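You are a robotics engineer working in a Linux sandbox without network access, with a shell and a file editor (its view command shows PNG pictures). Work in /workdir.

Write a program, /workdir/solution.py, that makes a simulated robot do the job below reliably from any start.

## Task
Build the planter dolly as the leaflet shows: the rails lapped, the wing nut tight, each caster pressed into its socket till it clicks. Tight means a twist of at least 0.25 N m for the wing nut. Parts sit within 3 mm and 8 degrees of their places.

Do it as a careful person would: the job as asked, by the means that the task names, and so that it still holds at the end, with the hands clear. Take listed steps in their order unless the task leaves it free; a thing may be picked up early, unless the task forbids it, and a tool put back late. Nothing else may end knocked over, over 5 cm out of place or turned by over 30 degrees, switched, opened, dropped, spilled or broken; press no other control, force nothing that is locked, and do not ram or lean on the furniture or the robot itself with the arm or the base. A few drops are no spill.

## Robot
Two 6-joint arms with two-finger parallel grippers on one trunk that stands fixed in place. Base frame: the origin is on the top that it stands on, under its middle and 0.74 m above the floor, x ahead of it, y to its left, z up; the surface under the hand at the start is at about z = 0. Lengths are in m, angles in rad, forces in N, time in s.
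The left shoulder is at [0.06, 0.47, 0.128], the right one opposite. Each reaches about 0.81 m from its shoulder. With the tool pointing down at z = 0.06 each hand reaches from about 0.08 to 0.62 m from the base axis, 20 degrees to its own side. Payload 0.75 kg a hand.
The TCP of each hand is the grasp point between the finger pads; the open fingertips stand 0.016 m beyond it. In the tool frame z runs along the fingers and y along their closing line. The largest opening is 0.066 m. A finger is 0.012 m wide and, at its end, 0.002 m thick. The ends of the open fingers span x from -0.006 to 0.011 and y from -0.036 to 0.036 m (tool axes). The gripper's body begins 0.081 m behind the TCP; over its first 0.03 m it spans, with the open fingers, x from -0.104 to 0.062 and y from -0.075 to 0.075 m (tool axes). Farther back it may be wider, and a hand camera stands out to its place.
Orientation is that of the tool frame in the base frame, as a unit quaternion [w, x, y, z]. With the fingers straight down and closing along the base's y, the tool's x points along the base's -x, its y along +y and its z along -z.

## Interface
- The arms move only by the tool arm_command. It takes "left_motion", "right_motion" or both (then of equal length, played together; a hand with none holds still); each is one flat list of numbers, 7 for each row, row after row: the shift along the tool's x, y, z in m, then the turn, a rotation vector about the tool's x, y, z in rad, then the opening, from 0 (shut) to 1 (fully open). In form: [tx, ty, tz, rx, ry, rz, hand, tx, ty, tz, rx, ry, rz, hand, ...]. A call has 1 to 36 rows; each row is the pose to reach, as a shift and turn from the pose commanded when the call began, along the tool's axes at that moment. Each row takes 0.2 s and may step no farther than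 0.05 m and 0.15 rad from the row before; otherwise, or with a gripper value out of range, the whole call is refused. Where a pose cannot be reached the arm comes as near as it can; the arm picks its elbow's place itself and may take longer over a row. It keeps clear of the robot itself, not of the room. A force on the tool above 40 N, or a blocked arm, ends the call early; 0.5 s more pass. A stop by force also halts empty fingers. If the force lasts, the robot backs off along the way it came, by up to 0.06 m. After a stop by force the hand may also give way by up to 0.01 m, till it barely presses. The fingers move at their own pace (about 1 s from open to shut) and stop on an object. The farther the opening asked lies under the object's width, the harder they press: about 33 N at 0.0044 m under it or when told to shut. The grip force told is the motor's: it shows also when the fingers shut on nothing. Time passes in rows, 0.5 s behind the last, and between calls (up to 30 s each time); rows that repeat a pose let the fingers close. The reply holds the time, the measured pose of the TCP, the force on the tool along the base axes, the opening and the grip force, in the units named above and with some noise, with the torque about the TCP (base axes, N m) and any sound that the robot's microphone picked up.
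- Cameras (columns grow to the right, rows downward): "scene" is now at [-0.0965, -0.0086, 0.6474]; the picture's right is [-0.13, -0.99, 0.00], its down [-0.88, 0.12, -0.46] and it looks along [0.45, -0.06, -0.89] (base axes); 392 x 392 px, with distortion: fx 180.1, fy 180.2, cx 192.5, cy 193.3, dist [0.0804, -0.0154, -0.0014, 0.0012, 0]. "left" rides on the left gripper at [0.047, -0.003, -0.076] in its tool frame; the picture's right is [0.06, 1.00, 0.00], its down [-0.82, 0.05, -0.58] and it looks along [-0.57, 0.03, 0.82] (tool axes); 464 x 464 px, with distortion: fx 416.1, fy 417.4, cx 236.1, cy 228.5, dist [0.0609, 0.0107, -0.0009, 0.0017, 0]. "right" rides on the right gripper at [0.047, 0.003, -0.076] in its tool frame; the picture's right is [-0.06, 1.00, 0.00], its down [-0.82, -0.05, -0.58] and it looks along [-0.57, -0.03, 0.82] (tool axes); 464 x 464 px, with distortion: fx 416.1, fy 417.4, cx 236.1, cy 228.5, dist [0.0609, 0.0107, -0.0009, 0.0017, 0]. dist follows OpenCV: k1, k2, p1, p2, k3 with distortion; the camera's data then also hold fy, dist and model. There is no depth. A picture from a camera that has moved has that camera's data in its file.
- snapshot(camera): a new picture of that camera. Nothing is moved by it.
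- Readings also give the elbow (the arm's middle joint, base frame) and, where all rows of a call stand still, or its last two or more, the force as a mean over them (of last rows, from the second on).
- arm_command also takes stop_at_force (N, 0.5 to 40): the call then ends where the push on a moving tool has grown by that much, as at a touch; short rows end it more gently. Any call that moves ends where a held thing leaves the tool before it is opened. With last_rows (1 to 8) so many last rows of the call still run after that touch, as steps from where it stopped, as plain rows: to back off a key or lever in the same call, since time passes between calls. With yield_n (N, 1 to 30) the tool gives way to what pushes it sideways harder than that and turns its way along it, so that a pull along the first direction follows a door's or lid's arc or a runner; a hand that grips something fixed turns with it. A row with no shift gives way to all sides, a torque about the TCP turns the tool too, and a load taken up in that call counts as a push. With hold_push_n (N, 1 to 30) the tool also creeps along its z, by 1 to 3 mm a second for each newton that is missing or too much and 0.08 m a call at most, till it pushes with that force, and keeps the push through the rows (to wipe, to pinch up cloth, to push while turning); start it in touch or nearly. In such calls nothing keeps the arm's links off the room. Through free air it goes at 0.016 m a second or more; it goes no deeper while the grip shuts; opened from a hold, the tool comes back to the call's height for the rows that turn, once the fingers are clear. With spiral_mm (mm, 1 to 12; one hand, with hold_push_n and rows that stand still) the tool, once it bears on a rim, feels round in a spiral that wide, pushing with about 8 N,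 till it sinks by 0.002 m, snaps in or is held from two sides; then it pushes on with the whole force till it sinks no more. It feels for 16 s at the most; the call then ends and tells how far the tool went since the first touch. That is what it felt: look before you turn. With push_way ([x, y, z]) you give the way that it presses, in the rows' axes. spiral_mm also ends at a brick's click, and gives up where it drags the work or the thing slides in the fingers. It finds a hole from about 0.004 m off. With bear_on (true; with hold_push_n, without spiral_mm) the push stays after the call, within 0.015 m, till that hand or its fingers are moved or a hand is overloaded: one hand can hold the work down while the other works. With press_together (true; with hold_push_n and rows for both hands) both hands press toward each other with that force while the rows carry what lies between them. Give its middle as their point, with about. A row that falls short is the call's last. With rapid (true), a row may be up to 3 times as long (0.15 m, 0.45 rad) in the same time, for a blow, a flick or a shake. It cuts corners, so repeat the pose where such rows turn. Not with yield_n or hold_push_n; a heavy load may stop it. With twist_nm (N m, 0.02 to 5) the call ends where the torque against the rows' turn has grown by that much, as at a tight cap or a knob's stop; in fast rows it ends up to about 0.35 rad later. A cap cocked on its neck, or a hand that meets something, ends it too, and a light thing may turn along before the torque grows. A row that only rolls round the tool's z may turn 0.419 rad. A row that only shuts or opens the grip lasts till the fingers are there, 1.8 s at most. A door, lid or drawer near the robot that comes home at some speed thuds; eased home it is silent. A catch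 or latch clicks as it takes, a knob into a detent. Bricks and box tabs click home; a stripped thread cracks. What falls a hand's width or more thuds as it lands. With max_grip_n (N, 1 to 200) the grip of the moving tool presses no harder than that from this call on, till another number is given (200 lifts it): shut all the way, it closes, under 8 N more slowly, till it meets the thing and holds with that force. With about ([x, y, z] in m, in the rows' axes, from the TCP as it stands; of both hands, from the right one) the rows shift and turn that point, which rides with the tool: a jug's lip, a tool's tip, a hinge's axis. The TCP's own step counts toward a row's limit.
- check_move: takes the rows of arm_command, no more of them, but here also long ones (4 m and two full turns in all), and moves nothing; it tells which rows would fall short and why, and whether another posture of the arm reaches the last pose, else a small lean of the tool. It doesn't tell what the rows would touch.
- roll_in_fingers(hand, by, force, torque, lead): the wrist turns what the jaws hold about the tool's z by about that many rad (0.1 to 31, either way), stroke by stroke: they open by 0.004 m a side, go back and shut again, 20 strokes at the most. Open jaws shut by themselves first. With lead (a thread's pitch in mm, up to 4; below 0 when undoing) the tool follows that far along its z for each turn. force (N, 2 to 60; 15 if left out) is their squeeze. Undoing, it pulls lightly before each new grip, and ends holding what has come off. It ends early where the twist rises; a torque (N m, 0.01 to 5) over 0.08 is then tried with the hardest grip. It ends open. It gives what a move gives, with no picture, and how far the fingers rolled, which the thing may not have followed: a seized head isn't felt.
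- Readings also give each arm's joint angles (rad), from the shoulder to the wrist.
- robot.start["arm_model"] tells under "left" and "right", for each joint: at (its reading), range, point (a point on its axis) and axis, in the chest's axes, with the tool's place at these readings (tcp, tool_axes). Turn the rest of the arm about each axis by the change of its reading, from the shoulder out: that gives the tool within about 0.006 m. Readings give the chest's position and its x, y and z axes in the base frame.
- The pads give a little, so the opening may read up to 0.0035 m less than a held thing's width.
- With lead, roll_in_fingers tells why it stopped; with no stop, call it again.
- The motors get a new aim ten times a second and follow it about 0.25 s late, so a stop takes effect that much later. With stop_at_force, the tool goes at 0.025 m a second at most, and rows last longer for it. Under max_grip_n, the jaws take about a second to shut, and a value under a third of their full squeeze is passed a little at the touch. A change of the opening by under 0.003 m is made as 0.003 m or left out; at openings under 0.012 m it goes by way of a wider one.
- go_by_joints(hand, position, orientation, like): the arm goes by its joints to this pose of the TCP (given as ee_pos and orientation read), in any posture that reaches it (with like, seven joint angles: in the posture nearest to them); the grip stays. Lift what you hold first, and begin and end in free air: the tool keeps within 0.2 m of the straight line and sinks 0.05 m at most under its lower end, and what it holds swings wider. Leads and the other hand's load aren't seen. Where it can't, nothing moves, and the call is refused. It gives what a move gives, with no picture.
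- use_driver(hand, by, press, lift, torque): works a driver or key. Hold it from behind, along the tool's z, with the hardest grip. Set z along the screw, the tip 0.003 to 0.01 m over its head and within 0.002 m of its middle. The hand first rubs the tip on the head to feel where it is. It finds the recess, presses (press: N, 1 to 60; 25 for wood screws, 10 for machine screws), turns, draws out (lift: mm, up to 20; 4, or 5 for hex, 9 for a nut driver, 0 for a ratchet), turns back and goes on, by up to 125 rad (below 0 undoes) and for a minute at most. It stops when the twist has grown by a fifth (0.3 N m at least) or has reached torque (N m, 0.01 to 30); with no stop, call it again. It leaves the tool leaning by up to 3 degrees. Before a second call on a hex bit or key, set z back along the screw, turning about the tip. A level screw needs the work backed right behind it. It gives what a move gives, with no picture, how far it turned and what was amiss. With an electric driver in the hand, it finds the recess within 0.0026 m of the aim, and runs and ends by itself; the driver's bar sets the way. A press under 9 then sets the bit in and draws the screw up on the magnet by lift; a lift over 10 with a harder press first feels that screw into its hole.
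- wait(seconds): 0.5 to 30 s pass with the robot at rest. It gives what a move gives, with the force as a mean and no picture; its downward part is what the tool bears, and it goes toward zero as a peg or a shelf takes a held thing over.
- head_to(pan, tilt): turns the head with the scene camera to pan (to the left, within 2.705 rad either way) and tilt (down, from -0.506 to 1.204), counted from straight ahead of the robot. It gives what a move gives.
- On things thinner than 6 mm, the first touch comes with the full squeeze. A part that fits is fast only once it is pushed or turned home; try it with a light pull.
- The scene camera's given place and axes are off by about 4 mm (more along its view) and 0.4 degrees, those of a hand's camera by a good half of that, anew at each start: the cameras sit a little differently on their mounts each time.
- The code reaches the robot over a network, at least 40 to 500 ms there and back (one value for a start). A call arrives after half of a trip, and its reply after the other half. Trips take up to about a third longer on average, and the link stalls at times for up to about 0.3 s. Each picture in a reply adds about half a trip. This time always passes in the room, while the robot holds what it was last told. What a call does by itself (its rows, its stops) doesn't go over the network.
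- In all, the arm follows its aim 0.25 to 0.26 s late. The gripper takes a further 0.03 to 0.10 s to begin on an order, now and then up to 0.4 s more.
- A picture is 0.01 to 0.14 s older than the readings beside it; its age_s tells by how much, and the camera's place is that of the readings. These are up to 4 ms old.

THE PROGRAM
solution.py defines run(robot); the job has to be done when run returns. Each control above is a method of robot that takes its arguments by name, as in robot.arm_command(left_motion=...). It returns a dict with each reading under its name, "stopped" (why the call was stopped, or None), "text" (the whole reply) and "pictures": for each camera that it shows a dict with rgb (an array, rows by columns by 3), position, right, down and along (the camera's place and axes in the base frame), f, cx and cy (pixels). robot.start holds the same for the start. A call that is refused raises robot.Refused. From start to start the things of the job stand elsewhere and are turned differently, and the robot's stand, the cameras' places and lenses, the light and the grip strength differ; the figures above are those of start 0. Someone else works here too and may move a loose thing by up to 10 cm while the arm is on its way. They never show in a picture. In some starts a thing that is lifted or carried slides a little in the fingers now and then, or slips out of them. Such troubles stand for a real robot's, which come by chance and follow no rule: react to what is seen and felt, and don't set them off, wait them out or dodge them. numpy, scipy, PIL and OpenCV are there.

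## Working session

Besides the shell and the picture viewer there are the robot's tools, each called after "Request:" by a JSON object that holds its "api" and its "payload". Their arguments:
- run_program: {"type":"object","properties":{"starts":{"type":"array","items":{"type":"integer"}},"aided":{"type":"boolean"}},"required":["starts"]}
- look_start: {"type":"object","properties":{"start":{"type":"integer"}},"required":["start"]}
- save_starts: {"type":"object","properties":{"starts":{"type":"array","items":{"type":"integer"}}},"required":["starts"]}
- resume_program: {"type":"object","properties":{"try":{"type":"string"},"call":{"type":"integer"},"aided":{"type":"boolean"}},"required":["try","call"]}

Start 0 reads:
time_s: 0.0
left_ee_pos: [0.3504, 0.0518, 0.2174]
left_orientation: [-0.004, 0.001, 1.0, 0.005]
left_contact_force: [0.4, 0.4, -0.9]
left_moment: [-0.05, -0.03, 0.03]
left_width: 0.066
left_grip_force: 0.1
left_joint angles: [0.963, 0.618, 0.0, 0.686, 0.002, 1.852, 0.962]
left_elbow: [0.1869, 0.2869, 0.338]
right_ee_pos: [0.2709, -0.2287, 0.3146]
right_orientation: [-0.003, 0.0, 1.0, -0.003]
right_contact_force: [-0.4, 0.8, 0.4]
right_moment: [0.0, -0.03, -0.02]
right_width: 0.066
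right_grip_force: 0.0
right_joint angles: [0.852, -0.086, 0.0, 1.377, 0.0, 1.859, 0.852]
right_elbow: [0.0819, -0.4449, 0.4321]
chest position: [0.0, -0.0001, 0.1281]
chest axes: [[1.0, 0.0, 0.0], [0.0, 1.0, 0.0], [0.0, 0.0, 1.0]]
head pan, tilt: [-0.134, 1.094]
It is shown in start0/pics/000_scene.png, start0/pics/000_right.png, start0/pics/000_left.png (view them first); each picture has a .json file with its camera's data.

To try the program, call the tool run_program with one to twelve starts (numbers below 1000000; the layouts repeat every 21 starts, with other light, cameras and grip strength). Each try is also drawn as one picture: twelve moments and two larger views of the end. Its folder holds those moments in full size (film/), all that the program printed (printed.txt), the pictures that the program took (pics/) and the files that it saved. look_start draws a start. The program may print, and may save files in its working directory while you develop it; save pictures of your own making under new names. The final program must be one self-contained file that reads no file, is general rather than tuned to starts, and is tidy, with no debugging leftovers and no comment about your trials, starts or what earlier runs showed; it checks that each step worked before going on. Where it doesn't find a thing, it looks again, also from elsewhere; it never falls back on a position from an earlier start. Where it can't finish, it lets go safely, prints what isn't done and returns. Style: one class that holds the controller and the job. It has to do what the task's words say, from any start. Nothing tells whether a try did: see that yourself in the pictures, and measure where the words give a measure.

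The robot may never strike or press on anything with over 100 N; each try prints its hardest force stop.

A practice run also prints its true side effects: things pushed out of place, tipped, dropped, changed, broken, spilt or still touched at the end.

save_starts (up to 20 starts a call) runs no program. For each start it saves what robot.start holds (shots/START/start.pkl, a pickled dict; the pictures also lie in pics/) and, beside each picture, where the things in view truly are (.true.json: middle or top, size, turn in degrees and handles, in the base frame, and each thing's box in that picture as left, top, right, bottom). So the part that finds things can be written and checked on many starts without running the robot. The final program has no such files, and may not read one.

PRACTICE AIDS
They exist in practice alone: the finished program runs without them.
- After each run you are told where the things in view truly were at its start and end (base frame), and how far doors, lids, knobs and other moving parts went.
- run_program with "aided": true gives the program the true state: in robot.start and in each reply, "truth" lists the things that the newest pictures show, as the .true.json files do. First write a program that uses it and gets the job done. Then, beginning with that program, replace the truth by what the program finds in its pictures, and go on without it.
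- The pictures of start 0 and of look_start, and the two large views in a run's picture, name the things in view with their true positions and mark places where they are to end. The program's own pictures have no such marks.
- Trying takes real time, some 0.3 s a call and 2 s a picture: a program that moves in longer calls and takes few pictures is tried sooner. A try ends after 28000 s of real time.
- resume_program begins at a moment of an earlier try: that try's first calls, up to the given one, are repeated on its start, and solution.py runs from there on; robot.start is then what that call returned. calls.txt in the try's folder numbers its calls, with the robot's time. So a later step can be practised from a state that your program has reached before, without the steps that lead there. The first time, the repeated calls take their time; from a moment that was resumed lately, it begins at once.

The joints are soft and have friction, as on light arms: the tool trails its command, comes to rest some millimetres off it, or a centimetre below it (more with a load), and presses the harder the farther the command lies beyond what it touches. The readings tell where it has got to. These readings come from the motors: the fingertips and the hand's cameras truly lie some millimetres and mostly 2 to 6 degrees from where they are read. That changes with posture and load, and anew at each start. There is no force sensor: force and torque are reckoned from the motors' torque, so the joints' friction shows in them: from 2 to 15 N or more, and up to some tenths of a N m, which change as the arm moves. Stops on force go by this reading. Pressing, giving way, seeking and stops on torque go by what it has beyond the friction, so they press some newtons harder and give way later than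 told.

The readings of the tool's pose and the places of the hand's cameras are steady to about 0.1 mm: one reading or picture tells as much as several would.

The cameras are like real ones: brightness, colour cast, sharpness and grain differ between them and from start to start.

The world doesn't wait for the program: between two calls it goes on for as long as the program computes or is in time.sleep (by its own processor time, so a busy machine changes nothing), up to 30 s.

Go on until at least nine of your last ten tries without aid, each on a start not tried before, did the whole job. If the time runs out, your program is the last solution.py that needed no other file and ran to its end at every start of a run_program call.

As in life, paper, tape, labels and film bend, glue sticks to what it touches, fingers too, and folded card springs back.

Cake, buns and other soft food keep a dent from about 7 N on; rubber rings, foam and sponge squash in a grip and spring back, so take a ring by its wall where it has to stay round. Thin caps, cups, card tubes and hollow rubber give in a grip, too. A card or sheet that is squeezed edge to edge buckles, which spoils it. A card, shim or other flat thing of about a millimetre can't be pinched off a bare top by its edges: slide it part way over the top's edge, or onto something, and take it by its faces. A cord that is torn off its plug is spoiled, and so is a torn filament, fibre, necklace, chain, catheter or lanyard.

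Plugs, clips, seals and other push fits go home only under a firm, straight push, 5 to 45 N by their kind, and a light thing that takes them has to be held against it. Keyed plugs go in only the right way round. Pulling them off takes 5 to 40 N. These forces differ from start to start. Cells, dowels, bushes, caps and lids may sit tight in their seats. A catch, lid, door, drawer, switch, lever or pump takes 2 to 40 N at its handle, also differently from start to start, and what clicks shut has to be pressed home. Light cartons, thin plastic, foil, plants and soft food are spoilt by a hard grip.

```bash
cd /workdir; ls -laR . | head -60; for f in start0/pics/*.json; do echo $f; cat $f; echo; done; nproc; free -g; python3 -c "import cv2, scipy, numpy; print(cv2.__version__, scipy.__version__, numpy.__version__)"
```

```text
.:
total 16
drwxr-xr-x  4 agent agent 4096 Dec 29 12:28 .
drwxr-xr-x 22 root  root  4096 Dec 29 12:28 ..
drwxr-xr-x  2 agent agent 4096 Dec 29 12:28 pics
drwxr-xr-x  3 agent agent 4096 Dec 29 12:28 start0

./pics:
total 8
drwxr-xr-x 2 agent agent 4096 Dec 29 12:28 .
drwxr-xr-x 4 agent agent 4096 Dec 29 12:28 ..

./start0:
total 12
drwxr-xr-x 3 agent agent 4096 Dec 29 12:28 .
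drwxr-xr-x 4 agent agent 4096 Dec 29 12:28 ..
drwxr-xr-x 2 agent agent 4096 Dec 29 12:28 pics

./start0/pics:
total 828
drwxr-xr-x 2 agent agent   4096 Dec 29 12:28 .
drwxr-xr-x 3 agent agent   4096 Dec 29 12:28 ..
-rw-r--r-- 1 agent agent    275 Jan  1  1970 000_left.json
-rw-r--r-- 1 agent agent 265331 Jan  1  1970 000_left.png
-rw-r--r-- 1 agent agent    277 Jan  1  1970 000_right.json
-rw-r--r-- 1 agent agent 294751 Jan  1  1970 000_right.png
-rw-r--r-- 1 agent agent    280 Jan  1  1970 000_scene.json
-rw-r--r-- 1 agent agent 262216 Jan  1  1970 000_scene.png
start0/pics/000_left.json
{"position": [0.305, 0.0472, 0.2925], "right": [-0.0589, 0.9982, 0.0102], "down": [0.8213, 0.0426, 0.5689], "along": [0.5675, 0.0419, -0.8224], "f": 416.1, "cx": 236.1, "cy": 228.5, "fy": 417.4, "dist": [0.0609, 0.0107, -0.0009, 0.0017, 0], "model": "radial", "age_s": 0.043}
start0/pics/000_right.json
{"position": [0.224, -0.2258, 0.3898], "right": [0.0594, 0.9982, -0.0076], "down": [0.8202, -0.0446, 0.5704], "along": [0.569, -0.0401, -0.8213], "f": 416.1, "cx": 236.1, "cy": 228.5, "fy": 417.4, "dist": [0.0609, 0.0107, -0.0009, 0.0017, 0], "model": "radial", "age_s": 0.039}
start0/pics/000_scene.json
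{"position": [-0.0965, -0.0086, 0.6474], "right": [-0.1332, -0.9911, 0.0], "down": [-0.8806, 0.1184, -0.4589], "along": [0.4548, -0.0611, -0.8885], "f": 180.1, "cx": 192.5, "cy": 193.3, "fy": 180.2, "dist": [0.0804, -0.0154, -0.0014, 0.0012, 0], "model": "radial", "age_s": 0.042}
2
               total        used        free      shared  buff/cache   available
Mem:               3           0           3           0           0           3
Swap:              0           0           0
4.12.0 1.16.1 2.3.5
```

View /workdir/start0/pics/000_scene.png

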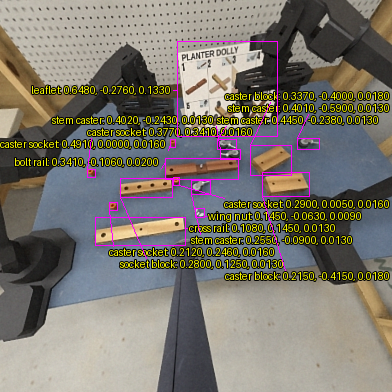

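View /workdir/start0/pics/000_right.png

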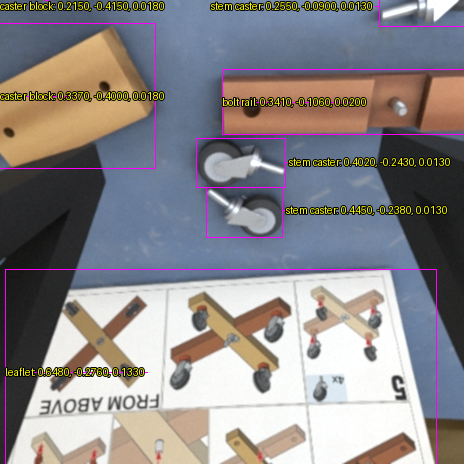

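View /workdir/start0/pics/000_left.png

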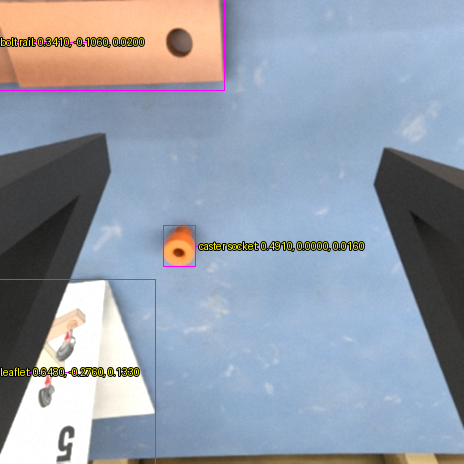

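Request:
{"api": "save_starts", "payload": {"starts": [0,1,2,3,4,5,6,7,8,9,10,11,12,13,14,15,16,17,18,19]}}

```text
shots/0: start.pkl, pics/000_scene.true.json, pics/000_right.true.json, pics/000_left.true.json
shots/1: start.pkl, pics/000_scene.true.json, pics/000_right.true.json, pics/000_left.true.json
shots/2: start.pkl, pics/000_scene.true.json, pics/000_right.true.json, pics/000_left.true.json
shots/3: start.pkl, pics/000_scene.true.json, pics/000_right.true.json, pics/000_left.true.json
shots/4: start.pkl, pics/000_scene.true.json, pics/000_right.true.json, pics/000_left.true.json
shots/5: start.pkl, pics/000_scene.true.json, pics/000_right.true.json, pics/000_left.true.json
shots/6: start.pkl, pics/000_scene.true.json, pics/000_right.true.json, pics/000_left.true.json
shots/7: start.pkl, pics/000_scene.true.json, pics/000_right.true.json, pics/000_left.true.json
shots/8: start.pkl, pics/000_scene.true.json, pics/000_right.true.json, pics/000_left.true.json
shots/9: start.pkl, pics/000_scene.true.json, pics/000_right.true.json, pics/000_left.true.json
shots/10: start.pkl, pics/000_scene.true.json, pics/000_right.true.json, pics/000_left.true.json
shots/11: start.pkl, pics/000_scene.true.json, pics/000_right.true.json, pics/000_left.true.json
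shots/12: start.pkl, pics/000_scene.true.json, pics/000_right.true.json, pics/000_left.true.json
shots/13: start.pkl, pics/000_scene.true.json, pics/000_right.true.json, pics/000_left.true.json
shots/14: start.pkl, pics/000_scene.true.json, pics/000_right.true.json, pics/000_left.true.json
shots/15: start.pkl, pics/000_scene.true.json, pics/000_right.true.json, pics/000_left.true.json
shots/16: start.pkl, pics/000_scene.true.json, pics/000_right.true.json, pics/000_left.true.json
shots/17: start.pkl, pics/000_scene.true.json, pics/000_right.true.json, pics/000_left.true.json
shots/18: start.pkl, pics/000_scene.true.json, pics/000_right.true.json, pics/000_left.true.json
shots/19: start.pkl, pics/000_scene.true.json, pics/000_right.true.json, pics/000_left.true.json
```

Request:
{"api": "look_start", "payload": {"start": 1}}

```text
time_s: 0.0
left_ee_pos: [0.3969, 0.4696, 0.285]
left_orientation: [-0.004, -0.001, 1.0, 0.001]
left_contact_force: [-1.2, -0.5, -0.9]
left_moment: [0.02, -0.03, 0.03]
left_width: 0.066
left_grip_force: 0.1
left_joint angles: [0.002, -0.052, 0.0, 1.443, -0.002, 1.761, 0.002]
left_elbow: [0.1041, 0.4701, 0.431]
right_ee_pos: [0.3132, -0.3856, 0.2889]
right_orientation: [-0.002, 0.0, 1.0, -0.002]
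right_contact_force: [-0.5, -0.4, -0.1]
right_moment: [0.01, 0.0, 0.0]
right_width: 0.066
right_grip_force: 0.0
right_joint angles: [0.323, -0.284, 0.0, 1.667, -0.002, 1.763, 0.321]
right_elbow: [0.035, -0.479, 0.4331]
chest position: [-0.0001, -0.0001, 0.1281]
chest axes: [[1.0, 0.0, 0.0], [0.0, 1.0, 0.0], [0.0, 0.0, 1.0]]
head pan, tilt: [-0.3, 0.99]
pictures: runs/002_start1/pics/000_scene.png, runs/002_start1/pics/000_right.png, runs/002_start1/pics/000_left.png
```

```bash
cd /workdir; ls -R shots/0 runs; cat shots/0/pics/000_scene.true.json; echo; python3 -c "
import pickle
d=pickle.load(open('shots/0/start.pkl','rb'))
for k,v in d.items():
    if k=='pictures':
        for c,p in v.items(): print(c,{kk:(vv if kk!='rgb' else vv.shape) for kk,vv in p.items()})
    else: print(k,':',v)
"
```

```text
runs:
002_start1

runs/002_start1:
pics

runs/002_start1/pics:
000_left.json
000_left.png
000_right.json
000_right.png
000_scene.json
000_scene.png

shots/0:
pics
start.pkl

shots/0/pics:
000_left.json
000_left.png
000_left.true.json
000_right.json
000_right.png
000_right.true.json
000_scene.json
000_scene.png
000_scene.true.json
{"time_s": 0.0, "things": [{"name": "bolt rail", "centre": [0.341, -0.106, 0.02], "size": [0.3, 0.045, 0.04], "yaw": 89.0, "tilt": 0, "foot_top_z": [0.0, 0.04], "box": [165, 158, 238, 179]}, {"name": "cross rail", "centre": [0.108, 0.145, 0.013], "size": [0.3, 0.045, 0.026], "yaw": -89.0, "tilt": 0, "foot_top_z": [0.0, 0.026], "box": [95, 217, 185, 245]}, {"name": "caster socket", "centre": [0.491, 0.0, 0.016], "size": [0.024, 0.023, 0.031], "yaw": -178.0, "tilt": 0, "foot_top_z": [0.0, 0.031], "box": [170, 139, 175, 147]}, {"name": "caster socket", "centre": [0.212, 0.246, 0.016], "size": [0.024, 0.023, 0.031], "yaw": 173.0, "tilt": 0, "foot_top_z":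 [0.0, 0.031], "box": [109, 202, 117, 210]}, {"name": "caster socket", "centre": [0.377, 0.341, 0.016], "size": [0.024, 0.023, 0.031], "yaw": -5.0, "tilt": 0, "foot_top_z": [0.0, 0.031], "box": [87, 169, 95, 177]}, {"name": "caster socket", "centre": [0.29, 0.005, 0.016], "size": [0.024, 0.023, 0.031], "yaw": -105.0, "tilt": 0, "foot_top_z": [0.0, 0.031], "box": [173, 177, 179, 185]}, {"name": "wing nut", "centre": [0.145, -0.063, 0.009], "size": [0.041, 0.017, 0.023], "yaw": 42.0, "tilt": 90, "foot_top_z": [0.0, 0.017], "box": [195, 208, 204, 217]}, {"name": "stem caster", "centre": [0.445, -0.238, 0.013], "size": [0.048, 0.027, 0.084], "yaw": 138.0, "tilt": 91, "foot_top_z": [-0.001, 0.028], "box": [217, 139, 236, 149]}, {"name": "stem caster", "centre": [0.255, -0.09, 0.013], "size": [0.048, 0.027, 0.084], "yaw": -168.0, "tilt": 91, "foot_top_z": [-0.001, 0.028], "box": [191, 180, 210, 194]}, {"name": "stem caster", "centre": [0.402, -0.243, 0.013], "size": [0.048, 0.027, 0.084], "yaw": -20.0, "tilt": 91, "foot_top_z": [-0.001, 0.028], "box": [220, 149, 240, 159]}, {"name": "stem caster", "centre": [0.401, -0.59, 0.013], "size": [0.048, 0.027, 0.084], "yaw": 159.0, "tilt": 91, "foot_top_z": [-0.001, 0.028], "box": [297, 138, 319, 149]}, {"name": "socket block", "centre": [0.28, 0.125, 0.013], "size": [0.199, 0.044, 0.026], "yaw": -90.0, "tilt": 0, "foot_top_z": [0.0, 0.026], "box": [120, 178, 172, 197]}, {"name": "caster block", "centre": [0.337, -0.4, 0.018], "size": [0.141, 0.07, 0.036], "yaw": -67.0, "tilt": 0, "foot_top_z": [0.0, 0.036], "box": [250, 145, 291, 175]}, {"name": "caster block", "centre": [0.215, -0.415, 0.018], "size": [0.141, 0.07, 0.036], "yaw": -90.0, "tilt": 0, "foot_top_z": [0.0, 0.036], "box": [262, 172, 309, 196]}, {"name": "leaflet", "centre":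 [0.648, -0.276, 0.133], "size": [0.42, 0.193, 0.265], "yaw": -85.0, "tilt": 0, "foot_top_z": [0.0, 0.265], "box": [177, 41, 277, 136]}]}
stopped : None
text : time_s: 0.0
left_ee_pos: [0.3504, 0.0518, 0.2174]
left_orientation: [-0.004, 0.001, 1.0, 0.005]
left_contact_force: [0.4, 0.4, -0.9]
left_moment: [-0.05, -0.03, 0.03]
left_width: 0.066
left_grip_force: 0.1
left_joint angles: [0.963, 0.618, 0.0, 0.686, 0.002, 1.852, 0.962]
left_elbow: [0.1869, 0.2869, 0.338]
right_ee_pos: [0.2709, -0.2287, 0.3146]
right_orientation: [-0.003, 0.0, 1.0, -0.003]
right_contact_force: [-0.4, 0.8, 0.4]
right_moment: [0.0, -0.03, -0.02]
right_width: 0.066
right_grip_force: 0.0
right_joint angles: [0.852, -0.086, 0.0, 1.377, 0.0, 1.859, 0.852]
right_elbow: [0.0819, -0.4449, 0.4321]
chest position: [0.0, -0.0001, 0.1281]
chest axes: [[1.0, 0.0, 0.0], [0.0, 1.0, 0.0], [0.0, 0.0, 1.0]]
head pan, tilt: [-0.134, 1.094]
time_s : 0.0
left_ee_pos : [0.3504, 0.0518, 0.2174]
left_orientation : [-0.004, 0.001, 1.0, 0.005]
left_contact_force : [0.4, 0.4, -0.9]
left_moment : [-0.05, -0.03, 0.03]
left_width : 0.066
left_grip_force : 0.1
left_joint angles : [0.963, 0.618, 0.0, 0.686, 0.002, 1.852, 0.962]
left_elbow : [0.1869, 0.2869, 0.338]
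right_ee_pos : [0.2709, -0.2287, 0.3146]
right_orientation : [-0.003, 0.0, 1.0, -0.003]
right_contact_force : [-0.4, 0.8, 0.4]
right_moment : [0.0, -0.03, -0.02]
right_width : 0.066
right_grip_force : 0.0
right_joint angles : [0.852, -0.086, 0.0, 1.377, 0.0, 1.859, 0.852]
right_elbow : [0.0819, -0.4449, 0.4321]
chest position : [0.0, -0.0001, 0.1281]
chest axes : [[1.0, 0.0, 0.0], [0.0, 1.0, 0.0], [0.0, 0.0, 1.0]]
head pan, tilt : [-0.134, 1.094]
scene {'position': array([-0.0965, -0.0086,  0.6474]), 'right': array([-0.1332, -0.9911,  0.    ]), 'down': array([-0.8806,  0.1184, -0.4589]), 'along': array([ 0.4548, -0.0611, -0.8885]), 'f': 180.1, 'cx': 192.5, 'cy': 193.3, 'fy': 180.2, 'dist': array([ 0.0804, -0.0154, -0.0014,  0.0012,  0.    ]), 'model': 'radial', 'age_s': 0.042, 'rgb': (392, 392, 3)}
right {'position': array([ 0.224 , -0.2258,  0.3898]), 'right': array([ 0.0594,  0.9982, -0.0076]), 'down': array([ 0.8202, -0.0446,  0.5704]), 'along': array([ 0.569 , -0.0401, -0.8213]), 'f': 416.1, 'cx': 236.1, 'cy': 228.5, 'fy': 417.4, 'dist': array([ 0.0609,  0.0107, -0.0009,  0.0017,  0.    ]), 'model': 'radial', 'age_s': 0.039, 'rgb': (464, 464, 3)}
left {'position': array([0.305 , 0.0472, 0.2925]), 'right': array([-0.0589,  0.9982,  0.0102]), 'down': array([0.8213, 0.0426, 0.5689]), 'along': array([ 0.5675,  0.0419, -0.8224]), 'f': 416.1, 'cx': 236.1, 'cy': 228.5, 'fy': 417.4, 'dist': array([ 0.0609,  0.0107, -0.0009,  0.0017,  0.    ]), 'model': 'radial', 'age_s': 0.043, 'rgb': (464, 464, 3)}
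arm_model : {'left': {'at': [0.9629, 0.61872, 0.0, 0.68522, 0.00175, 1.8511, 0.96115], 'range': [[-3.05433, 3.05433], [-1.81514, 1.22173], [0.0, 0.0], [0.03491, 3.10669], [-3.05433, 3.05433], [-1.8326, 2.19911], [-3.05433, 3.05433]], 'point': [[0.06, 0.47, -0.048], [0.06, 0.47, 0.0], [0.06, 0.47, 0.0], [0.1871, 0.2874, 0.2099], [0.2972, 0.129, 0.2627], [0.3523, 0.0498, 0.289], [0.3514, 0.0509, 0.1843]], 'axis': [[0.0, 0.0, -1.0], [0.8209, 0.5711, 0.0], [0.0, 0.0, 0.0], [0.8209, 0.5711, 0.0], [-0.5509, 0.7918, -0.2638], [0.8211, 0.5707, -0.0017], [0.009, -0.01, 0.9999]], 'slides': [False, False, False, False, False, False, False], 'tcp': [0.3506, 0.0518, 0.0893], 'tool_axes': [[-1.0, 0.0014, 0.0083], [0.0015, 0.9999, 0.01], [-0.0082, 0.01, -0.9999]]}, 'right': {'at': [0.85242, -0.08517, 0.0, 1.37794, 0.0007, 1.85878, 0.85207], 'range': [[-3.05433, 3.05433], [-1.81514, 1.22173], [0.0, 0.0], [0.03491, 3.10669], [-3.05433, 3.05433], [-1.8326, 2.19911], [-3.05433, 3.05433]], 'point': [[0.06, -0.47, -0.048], [0.06, -0.47, 0.0], [0.06, -0.47, 0.0], [0.0823, -0.4445, 0.304], [0.2088, -0.2997, 0.3589], [0.2721, -0.2273, 0.3863], [0.2714, -0.2281, 0.2816]], 'axis': [[0.0, 0.0, 1.0], [-0.7529, 0.6581, 0.0], [0.0, 0.0, 0.0], [-0.7529, 0.6581, 0.0], [0.6328, 0.724, 0.2744], [-0.753, 0.658, 0.0006], [-0.0071, -0.0071, -1.0]], 'slides': [False, False, False, False, False, False, False], 'tcp': [0.2708, -0.2287, 0.1866], 'tool_axes': [[-1.0, 0.0003, 0.0063], [0.0002, 1.0, -0.0071], [-0.0063, -0.0071, -1.0]]}}
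```

View /workdir/runs/002_start1/pics/000_scene.png

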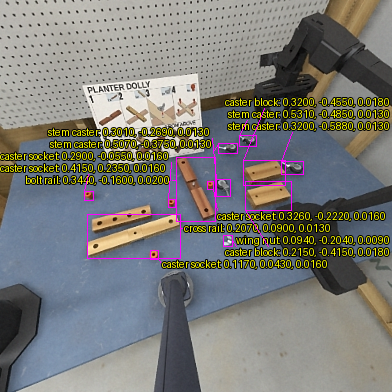

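```bash
cd /workdir; mkdir -p tmp; python3 -c "
from PIL import Image
im=Image.open('shots/0/pics/000_scene.png'); im.crop((60,20,340,300)).resize((1120,1120),Image.BICUBIC).save('tmp/a.png')
W=Image.new('RGB',(392*4,392*3))
for i in range(12):
    W.paste(Image.open(f'shots/{i+1}/pics/000_scene.png'),((i%4)*392,(i//4)*392))
W.save('tmp/b.png')
"
python3 - <<'E'
import json
for s in range(20):
    t=json.load(open(f'/workdir/shots/{s}/pics/000_scene.true.json'))['things']
    print(s,' | '.join(f"{x['name'].split()[0][:4]}{x['name'].split()[-1][:3]} {x['centre'][0]:.2f},{x['centre'][1]:.2f},{x['yaw']:.0f}"+(f",t{x['tilt']}" if x['tilt'] not in (0,91) else '') for x in t))
E
```

```text
0 boltrai 0.34,-0.11,89 | crosrai 0.11,0.14,-89 | castsoc 0.49,0.00,-178 | castsoc 0.21,0.25,173 | castsoc 0.38,0.34,-5 | castsoc 0.29,0.01,-105 | wingnut 0.14,-0.06,42,t90 | stemcas 0.45,-0.24,138 | stemcas 0.26,-0.09,-168 | stemcas 0.40,-0.24,-20 | stemcas 0.40,-0.59,159 | sockblo 0.28,0.12,-90 | castblo 0.34,-0.40,-67 | castblo 0.21,-0.41,-90 | leaflea 0.65,-0.28,-85
1 boltrai 0.34,-0.16,4 | crosrai 0.21,0.09,-87 | castsoc 0.12,0.04,-108 | castsoc 0.41,0.23,32 | castsoc 0.29,-0.06,174 | castsoc 0.33,-0.22,-10 | wingnut 0.09,-0.20,131,t90 | stemcas 0.32,-0.59,-62 | stemcas 0.51,-0.38,-33 | stemcas 0.30,-0.27,83 | stemcas 0.53,-0.48,-65 | castblo 0.32,-0.46,-90 | castblo 0.21,-0.41,-90
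2 boltrai 0.42,0.02,23 | crosrai 0.40,0.49,-75 | castsoc 0.20,0.24,-117 | castsoc 0.16,0.36,-11 | castsoc 0.28,0.24,76 | castsoc 0.09,0.19,137 | wingnut 0.31,0.16,125,t90 | stemcas 0.15,0.09,-79 | stemcas 0.43,-0.30,-39 | stemcas 0.24,-0.28,112 | stemcas 0.10,-0.07,37 | castblo 0.32,-0.15,-90 | castblo 0.21,-0.12,-90 | sockblo 0.28,0.42,-90 | leaflea 0.69,0.08,-93
3 boltrai 0.41,-0.06,94 | crosrai 0.44,0.34,-63 | castsoc 0.24,0.11,-60 | castsoc 0.18,0.01,16 | castsoc 0.20,0.35,47 | castsoc 0.49,0.08,-178 | wingnut 0.09,0.21,108,t90 | stemcas 0.23,-0.33,143 | stemcas 0.16,-0.34,-120 | stemcas 0.27,-0.05,-61 | stemcas 0.32,-0.36,56 | castblo 0.32,-0.26,-90 | castblo 0.21,-0.21,-90 | sockblo 0.28,0.33,-90 | leaflea 0.67,-0.09,-92
4 boltrai 0.49,-0.14,97 | crosrai 0.16,0.14,-67 | castsoc 0.38,0.14,161 | castsoc 0.40,-0.04,-77 | castsoc 0.17,-0.07,106 | castsoc 0.54,0.07,67 | wingnut 0.27,-0.18,92,t90 | stemcas 0.10,-0.27,112 | stemcas 0.39,-0.20,-18 | stemcas 0.33,-0.31,98 | stemcas 0.30,-0.08,-131 | sockblo 0.28,0.12,-90 | castblo 0.21,-0.41,-90 | castblo 0.32,-0.46,-90 | leaflea 0.69,-0.19,-87
5 boltrai 0.45,-0.10,88 | crosrai 0.33,0.40,-15 | castsoc 0.48,0.11,123 | castsoc 0.23,0.29,-49 | castsoc 0.20,0.12,-60 | castsoc 0.14,0.28,177 | wingnut 0.27,0.04,-15,t90 | stemcas 0.32,-0.05,-147 | stemcas 0.07,-0.17,-22 | stemcas 0.31,-0.50,-166 | stemcas 0.45,-0.33,-154 | castblo 0.32,-0.35,-90 | castblo 0.21,-0.32,-90 | sockblo 0.28,0.23,-90 | leaflea 0.64,-0.08,-82
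6 boltrai 0.44,-0.07,100 | crosrai 0.19,0.02,92 | castsoc 0.41,0.19,-151 | castsoc 0.28,-0.16,-179 | castsoc 0.27,-0.23,16 | castsoc 0.33,0.03,73 | wingnut 0.14,-0.31,120,t90 | stemcas 0.31,-0.29,87 | stemcas 0.44,-0.43,26 | stemcas 0.07,-0.12,67 | stemcas 0.35,-0.60,144 | castblo 0.32,-0.46,-90 | castblo 0.21,-0.41,-90 | leaflea 0.66,-0.28,-88 | sockblo 0.28,0.12,-90
7 boltrai 0.41,-0.12,-3 | crosrai 0.12,0.09,92 | castsoc 0.20,0.23,77 | castsoc 0.23,0.30,-156 | castsoc 0.45,-0.03,-67 | castsoc 0.30,-0.17,-1 | wingnut 0.21,-0.15,-102,t90 | stemcas 0.23,-0.27,-148 | stemcas 0.47,-0.24,-155 | stemcas 0.09,-0.14,99 | stemcas 0.31,-0.34,-113 | sockblo 0.28,0.12,-90 | castblo 0.30,-0.43,-101 | castblo 0.21,-0.41,-90 | leaflea 0.69,-0.15,-92
8 boltrai 0.38,0.00,178 | crosrai 0.16,0.24,-102 | castsoc 0.42,0.26,48 | castsoc 0.25,0.12,-77 | castsoc 0.33,0.08,-67 | castsoc 0.48,0.30,-172 | wingnut 0.07,-0.27,-34,t90 | stemcas 0.13,-0.18,-39 | stemcas 0.22,-0.42,54 | stemcas 0.15,-0.07,70 | stemcas 0.42,-0.21,-105 | castblo 0.32,-0.30,-90 | sockblo 0.28,0.28,-90 | castblo 0.21,-0.27,-90 | leaflea 0.68,-0.00,-89
9 boltrai 0.37,-0.01,-89 | crosrai 0.20,0.29,-90 | castsoc 0.42,0.40,-160 | castsoc 0.45,0.17,-70 | castsoc 0.33,0.25,-153 | castsoc 0.10,0.27,-75 | wingnut 0.46,0.11,94,t90 | stemcas 0.17,0.07,129 | stemcas 0.48,-0.10,86 | stemcas 0.21,-0.06,-112 | stemcas 0.24,-0.37,-99 | castblo 0.32,-0.26,-90 | castblo 0.21,-0.21,-90 | sockblo 0.28,0.33,-90 | leaflea 0.69,0.13,-92
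10 boltrai 0.38,0.04,-19 | crosrai 0.41,0.31,77 | castsoc 0.09,0.21,-178 | castsoc 0.18,0.10,-18 | castsoc 0.16,0.22,106 | castsoc 0.22,0.38,59 | wingnut 0.19,0.32,-150,t90 | stemcas 0.29,-0.11,-166 | stemcas 0.11,0.03,159 | stemcas 0.43,-0.11,-149 | stemcas 0.52,-0.28,128 | castblo 0.32,-0.26,-90 | castblo 0.21,-0.21,-90 | sockblo 0.28,0.33,-90 | leaflea 0.70,-0.02,-90
11 boltrai 0.34,0.19,-168 | crosrai 0.27,0.62,-17 | castsoc 0.50,0.31,-54 | castsoc 0.46,0.46,144 | castsoc 0.36,0.37,-120 | castsoc 0.29,0.10,-151 | wingnut 0.11,0.21,85,t90 | stemcas 0.11,0.03,-12 | stemcas 0.51,-0.20,146 | stemcas 0.43,0.04,10 | stemcas 0.10,-0.23,59 | castblo 0.32,-0.15,-90 | castblo 0.21,-0.12,-90 | sockblo 0.28,0.42,-90 | leaflea 0.68,0.12,-89
12 boltrai 0.42,0.11,33 | crosrai 0.08,0.22,-109 | castsoc 0.38,0.28,-17 | castsoc 0.35,0.42,-70 | castsoc 0.40,0.37,10 | castsoc 0.46,0.54,-80 | wingnut 0.24,0.01,-51,t90 | stemcas 0.10,-0.08,180 | stemcas 0.11,0.01,-72 | stemcas 0.29,-0.29,17 | stemcas 0.42,-0.11,135 | castblo 0.32,-0.15,-90 | castblo 0.21,-0.12,-90 | sockblo 0.28,0.42,-90 | leaflea 0.70,0.12,-90
13 boltrai 0.30,-0.02,-115 | crosrai 0.15,0.17,-94 | castsoc 0.47,0.29,129 | castsoc 0.40,0.17,33 | castsoc 0.30,0.24,-164 | castsoc 0.29,0.35,107 | wingnut 0.15,-0.13,-134,t90 | stemcas 0.07,-0.25,108 | stemcas 0.39,-0.37,-151 | stemcas 0.40,-0.26,119 | stemcas 0.03,-0.12,116 | castblo 0.27,-0.30,-90 | castblo 0.17,-0.27,-90 | sockblo 0.23,0.28,-90 | leaflea 0.62,-0.11,-83
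14 boltrai 0.44,-0.02,88 | crosrai 0.20,0.13,-94 | castsoc 0.13,0.32,-100 | castsoc 0.37,0.02,157 | castsoc 0.28,-0.08,-22 | castsoc 0.38,0.26,-70 | wingnut 0.10,0.05,133,t90 | stemcas 0.13,-0.15,7 | stemcas 0.45,-0.30,-160 | stemcas 0.06,-0.28,82 | stemcas 0.46,-0.42,58 | sockblo 0.28,0.17,-90 | castblo 0.21,-0.36,-90 | castblo 0.32,-0.41,-90 | leaflea 0.68,-0.07,-89
15 boltrai 0.31,-0.14,-1 | crosrai 0.20,0.08,-90 | castsoc 0.40,0.20,113 | castsoc 0.42,0.02,34 | castsoc 0.09,0.04,46 | castsoc 0.30,0.10,-40 | wingnut 0.34,-0.06,-163,t90 | stemcas 0.06,-0.19,108 | stemcas 0.43,-0.32,134 | stemcas 0.07,-0.31,163 | stemcas 0.35,-0.47,115 | castblo 0.21,-0.27,-90 | castblo 0.32,-0.30,-90 | sockblo 0.28,0.28,-90 | leaflea 0.64,-0.10,-96
16 boltrai 0.47,-0.04,118 | crosrai 0.20,0.26,-88 | castsoc 0.38,0.34,4 | castsoc 0.35,0.18,-49 | castsoc 0.27,0.12,-91 | castsoc 0.43,0.21,167 | wingnut 0.12,0.12,-42,t90 | stemcas 0.32,-0.01,91 | stemcas 0.13,-0.09,-90 | stemcas 0.22,-0.38,-172 | stemcas 0.49,-0.24,-46 | castblo 0.32,-0.26,-90 | castblo 0.21,-0.21,-90 | sockblo 0.28,0.33,-90 | leaflea 0.69,-0.05,-87
17 boltrai 0.28,0.05,89 | crosrai 0.21,0.29,-90 | castsoc 0.14,0.23,-11 | castsoc 0.36,0.52,114 | castsoc 0.35,0.01,-116 | castsoc 0.41,0.38,-19 | wingnut 0.42,0.15,10,t90 | stemcas 0.43,-0.12,-92 | stemcas 0.14,-0.32,72 | stemcas 0.47,-0.01,111 | stemcas 0.16,-0.04,-164 | castblo 0.32,-0.26,-90 | sockblo 0.28,0.33,-90 | castblo 0.15,-0.22,-66 | leaflea 0.66,-0.03,-100
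18 boltrai 0.38,-0.01,45 | crosrai 0.20,0.20,-90 | castsoc 0.32,0.37,-95 | castsoc 0.13,0.05,-87 | castsoc 0.23,0.41,133 | castsoc 0.10,0.26,58 | wingnut 0.11,-0.29,-25,t90 | stemcas 0.16,-0.06,85 | stemcas 0.17,-0.17,-94 | stemcas 0.47,-0.21,123 | stemcas 0.35,-0.18,90 | sockblo 0.28,0.23,-90 | castblo 0.21,-0.32,-90 | castblo 0.32,-0.35,-90 | leaflea 0.68,-0.11,-89
19 boltrai 0.40,-0.10,113 | crosrai 0.12,0.18,-42 | castsoc 0.46,0.28,-7 | castsoc 0.39,0.21,124 | castsoc 0.28,0.40,-80 | castsoc 0.14,-0.13,-42 | wingnut 0.14,-0.20,-106,t90 | stemcas 0.26,-0.05,-126 | stemcas 0.24,-0.16,-59 | stemcas 0.10,-0.31,44 | stemcas 0.33,-0.32,68 | sockblo 0.28,0.23,-90 | castblo 0.21,-0.32,-90 | castblo 0.33,-0.35,-111 | leaflea 0.68,-0.01,-91
```

View /workdir/tmp/a.png

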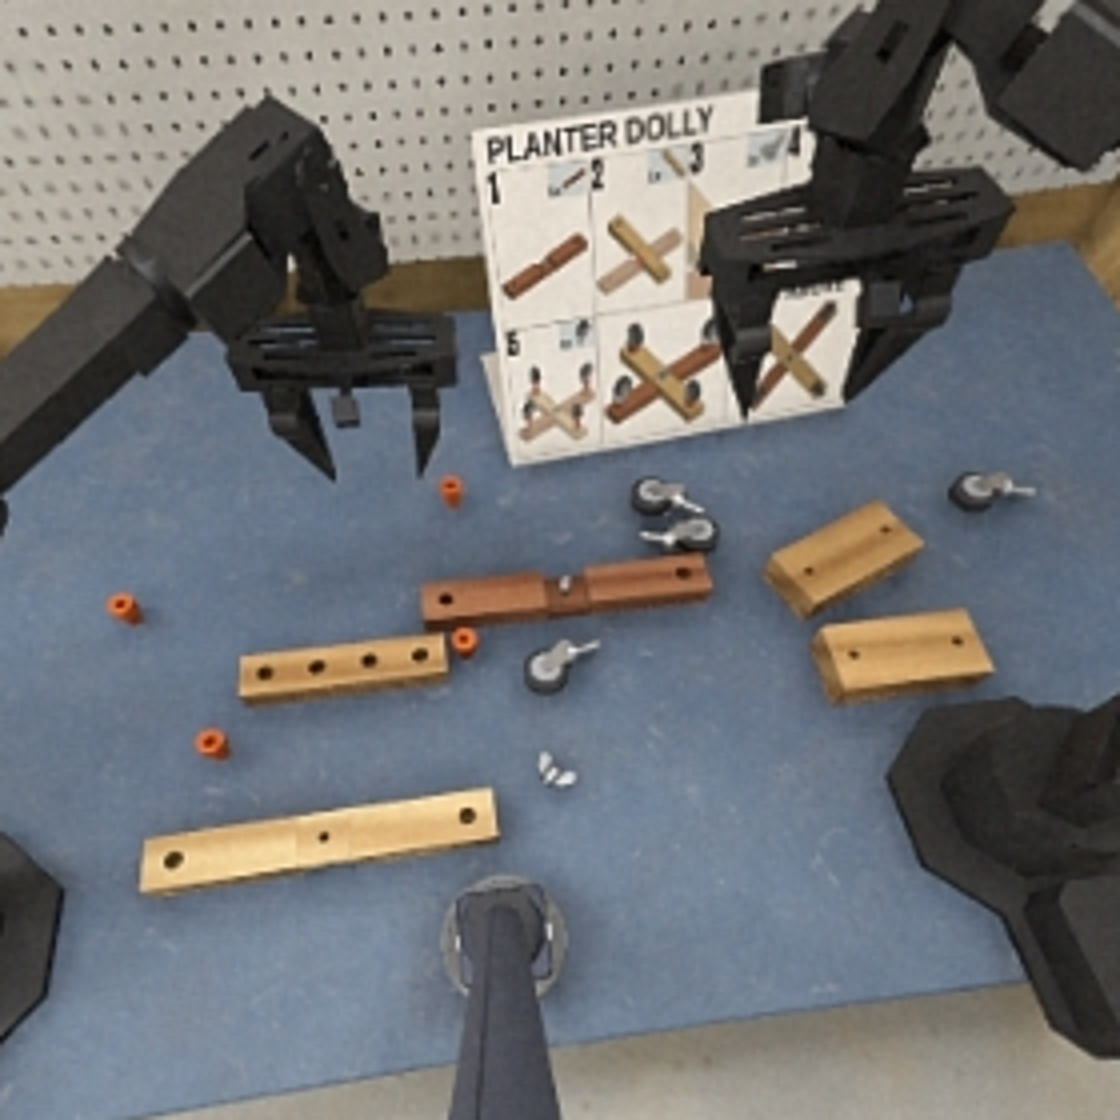

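View /workdir/tmp/b.png

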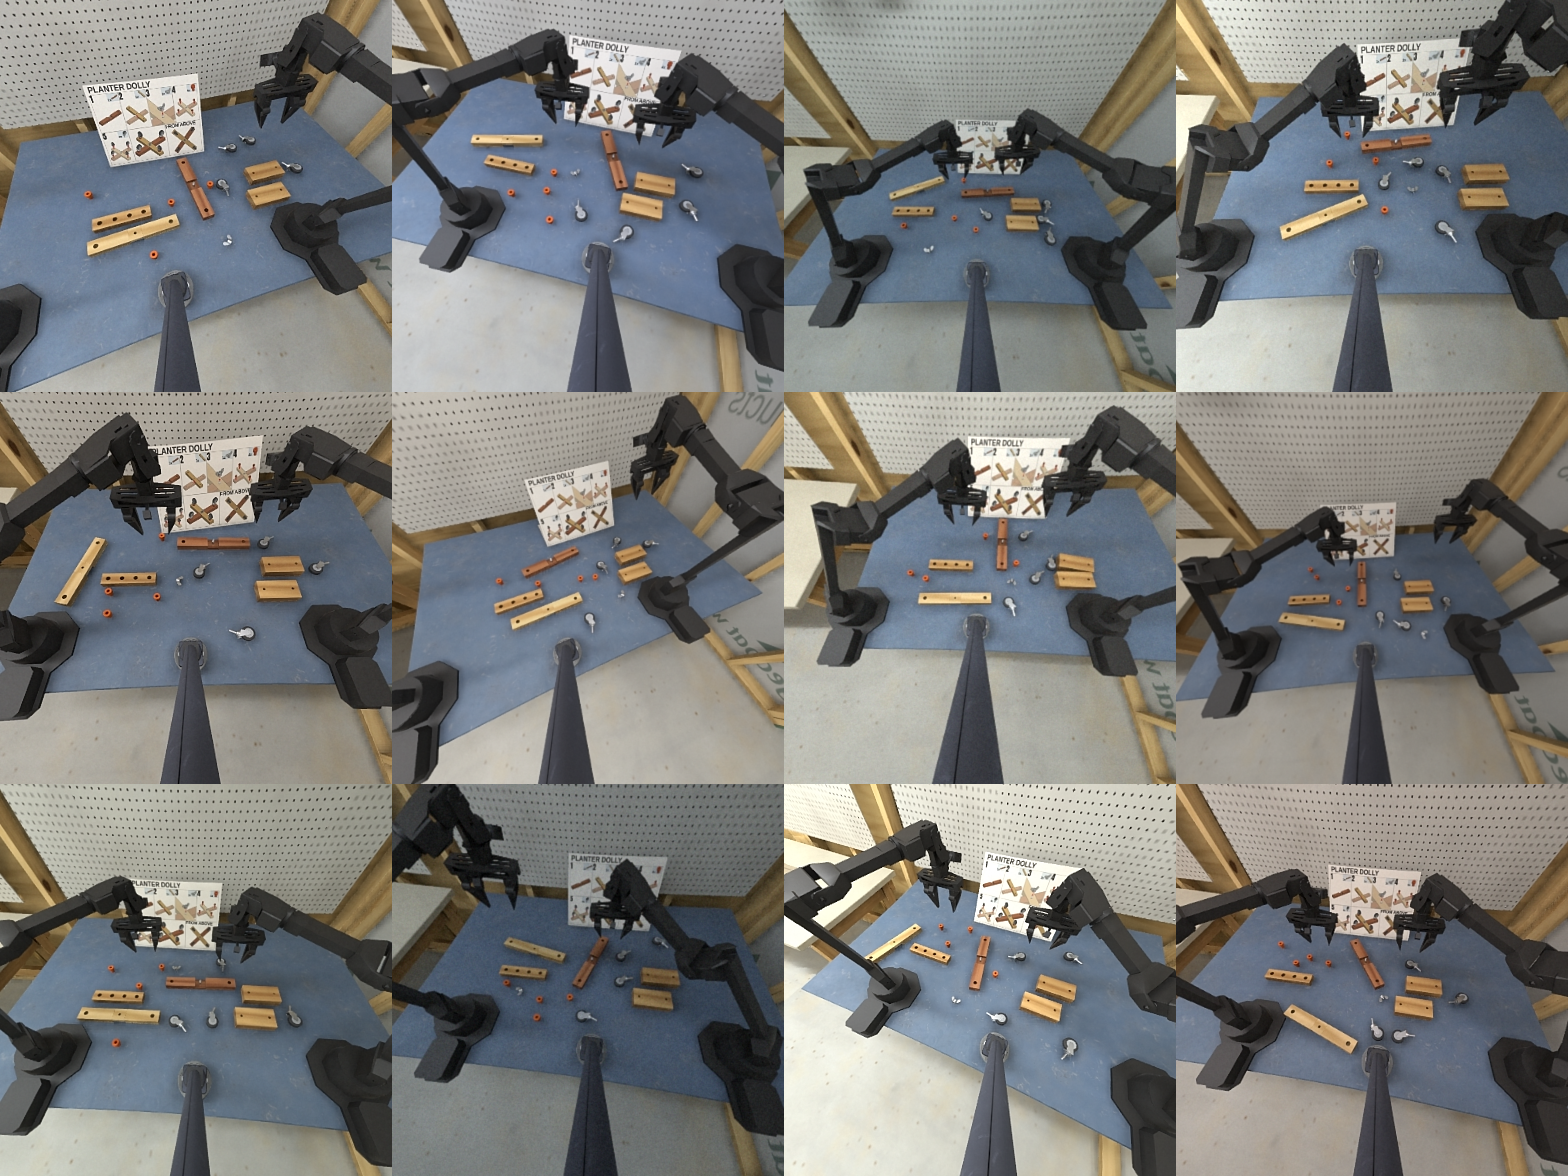

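```bash
cd /workdir; cat > solution.py <<'E'
import numpy as np, json, os, sys
from scipy.spatial.transform import Rotation as Rot
from PIL import Image
DOWN=np.array([[-1,0,0],[0,1,0],[0,0,-1.]])
def quat(R):
    q=Rot.from_matrix(R).as_quat(); return [float(q[3]),float(q[0]),float(q[1]),float(q[2])]
def ori(yaw=0,pitch=0):
    return Rot.from_euler('z',yaw,degrees=True).as_matrix()@Rot.from_euler('y',-pitch,degrees=True).as_matrix()@DOWN
def run(robot):
    print(os.getcwd(), os.listdir('.'), sys.version)
    print([m for m in dir(robot) if not m.startswith('_')])
    print(json.dumps(robot.start.get('truth'))[:3000])
    def go(h,p,R):
        r=robot.go_by_joints(hand=h,position=list(map(float,p)),orientation=quat(R))
        print(r['text']); print(r.keys())
        return r
    def snap(h):
        r=robot.snapshot(camera=h); print(r['text']); print(r.keys()); return r
    go('left',[0.3,0.35,0.25],ori())
    go('right',[0.33,-0.28,0.25],ori(0,30)); snap('right')
    go('right',[0.46,-0.17,0.22],ori(0,30)); snap('right')
    go('right',[0.46,-0.37,0.22],ori(0,30)); snap('right')
    go('right',[0.46,-0.27,0.12],ori(0,30)); snap('right')
    go('right',[0.35,-0.27,0.15],ori(0,0))
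    go('right',[0.235,-0.09,0.07],ori(0,-20)); r=snap('right')
    print(json.dumps(r.get('truth'))[:3000])
    go('right',[0.135,-0.063,0.05],ori(0,-20)); snap('right')
    go('right',[0.32,-0.106,0.08],ori(0,-10)); snap('right')
    r=robot.arm_command(right_motion=[0,0,-0.03,0,0,0,1])
    print(r['text']); print(r.keys(), r['pictures'].keys())
    go('left',[0.18,0.246,0.05],ori(0,10)); snap('left')
    go('left',[0.06,0.145,0.08],ori(0,10)); snap('left')
E
```

```text
(no output)
```

Request:
{"api": "run_program", "payload": {"starts": [0], "aided": true}}

```text
start 0: the program ran to its end; ended at 18 s after 21 calls; force stops 0; side effects: none; picture: runs/003_start0/film.png
truly, at the start (base frame, m): bolt rail middle [0.341, -0.106, 0.02], turned 89.0 degrees; cross rail middle [0.108, 0.145, 0.013], turned -89.0 degrees; caster socket middle [0.491, 0.0, 0.016], turned -178.0 degrees; caster socket middle [0.212, 0.246, 0.016], turned 173.0 degrees; caster socket middle [0.377, 0.341, 0.016], turned -5.0 degrees; caster socket middle [0.29, 0.005, 0.016], turned -105.0 degrees; wing nut middle [0.145, -0.063, 0.009], turned 42.0 degrees; stem caster middle [0.445, -0.238, 0.013], turned 138.0 degrees; stem caster middle [0.255, -0.09, 0.013], turned -168.0 degrees; stem caster middle [0.402, -0.243, 0.013], turned -20.0 degrees; stem caster middle [0.401, -0.59, 0.013], turned 159.0 degrees; socket block middle [0.28, 0.125, 0.013], turned -90.0 degrees; caster block middle [0.337, -0.4, 0.018], turned -67.0 degrees; caster block middle [0.215, -0.415, 0.018], turned -90.0 degrees; leaflet middle [0.648, -0.276, 0.133], turned -85.0 degrees
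truly, at the end (base frame, m): bolt rail middle [0.341, -0.106, 0.02], turned 89.0 degrees; cross rail middle [0.108, 0.145, 0.013], turned -89.0 degrees; caster socket middle [0.491, 0.0, 0.016], turned -178.0 degrees; caster socket middle [0.212, 0.246, 0.016], turned 173.0 degrees; caster socket middle [0.377, 0.341, 0.016], turned -5.0 degrees; caster socket middle [0.29, 0.005, 0.016], turned -105.0 degrees; wing nut middle [0.145, -0.063, 0.009], turned 42.0 degrees; stem caster middle [0.445, -0.238, 0.013], turned 138.0 degrees; stem caster middle [0.255, -0.09, 0.013], turned -168.0 degrees; stem caster middle [0.402, -0.243, 0.013], turned -20.0 degrees; stem caster middle [0.401, -0.59, 0.013], turned 159.0 degrees; socket block middle [0.28, 0.125, 0.013], turned -90.0 degrees; caster block middle [0.337, -0.4, 0.018], turned -67.0 degrees; caster block middle [0.215, -0.415, 0.018], turned -90.0 degrees; leaflet middle [0.648, -0.276, 0.133], turned -85.0 degrees
pan, tilt', 'truth', 'pictures']) dict_keys([])
time_s: 16.0
left_ee_pos: [0.1808, 0.2463, 0.0514]
left_orientation: [0.084, -0.001, 0.996, 0.001]
left_contact_force: [0.7, -0.1, 3.9]
left_moment: [0.2, 0.11, 0.07]
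left_width: 0.066
left_grip_force: 0.0
left_joint angles: [1.199, -0.182, 0.0, 2.419, -0.208, 0.853, 1.332]
left_elbow: [0.0619, 0.4661, 0.434]
right_ee_pos: [0.324, -0.1068, 0.0994]
right_orientation: [-0.097, -0.002, 0.995, -0.009]
right_contact_force: [-5.1, -4.8, -2.7]
right_moment: [0.18, -0.12, -0.02]
right_width: 0.066
right_grip_force: 0.1
right_joint angles: [0.881, 0.456, 0.0, 1.372, 0.14, 1.456, 0.852]
right_elbow: [0.1778, -0.3272, 0.3709]
chest position: [0.0, -0.0001, 0.1281]
chest axes: [[1.0, 0.0, 0.0], [0.0, 1.0, 0.0], [0.0, 0.0, 1.0]]
head pan, tilt: [-0.134, 1.094]
dict_keys(['stopped', 'text', 'time_s', 'left_ee_pos', 'left_orientation', 'left_contact_force', 'left_moment', 'left_width', 'left_grip_force', 'left_joint angles', 'left_elbow', 'right_ee_pos', 'right_orientation', 'right_contact_force', 'right_moment', 'right_width', 'right_grip_force', 'right_joint angles', 'right_elbow', 'chest position', 'chest axes', 'head pan, tilt', 'truth', 'pictures'])
taken
dict_keys(['stopped', 'text', 'taken', 'truth', 'pictures'])
time_s: 17.5
left_ee_pos: [0.0625, 0.1488, 0.0764]
left_orientation: [0.086, 0.002, 0.996, 0.004]
left_contact_force: [0.8, 7.5, -1.5]
left_moment: [-0.26, -0.02, -0.09]
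left_width: 0.066
left_grip_force: 0.1
left_joint angles: [1.669, 0.023, 0.0, 2.084, -0.194, 1.066, 1.761]
left_elbow: [0.0531, 0.4039, 0.427]
right_ee_pos: [0.3243, -0.1067, 0.0997]
right_orientation: [-0.097, -0.002, 0.995, -0.009]
right_contact_force: [-4.0, -3.3, -2.1]
right_moment: [0.17, -0.07, -0.04]
right_width: 0.066
right_grip_force: 0.0
right_joint angles: [0.881, 0.456, 0.0, 1.37, 0.14, 1.456, 0.852]
right_elbow: [0.1778, -0.3272, 0.3709]
chest position: [0.0, -0.0001, 0.1281]
chest axes: [[1.0, 0.0, 0.0], [0.0, 1.0, 0.0], [0.0, 0.0, 1.0]]
head pan, tilt: [-0.134, 1.094]
dict_keys(['stopped', 'text', 'time_s', 'left_ee_pos', 'left_orientation', 'left_contact_force', 'left_moment', 'left_width', 'left_grip_force', 'left_joint angles', 'left_elbow', 'right_ee_pos', 'right_orientation', 'right_contact_force', 'right_moment', 'right_width', 'right_grip_force', 'right_joint angles', 'right_elbow', 'chest position', 'chest axes', 'head pan, tilt', 'truth', 'pictures'])
taken
dict_keys(['stopped', 'text', 'taken', 'truth', 'pictures'])
```

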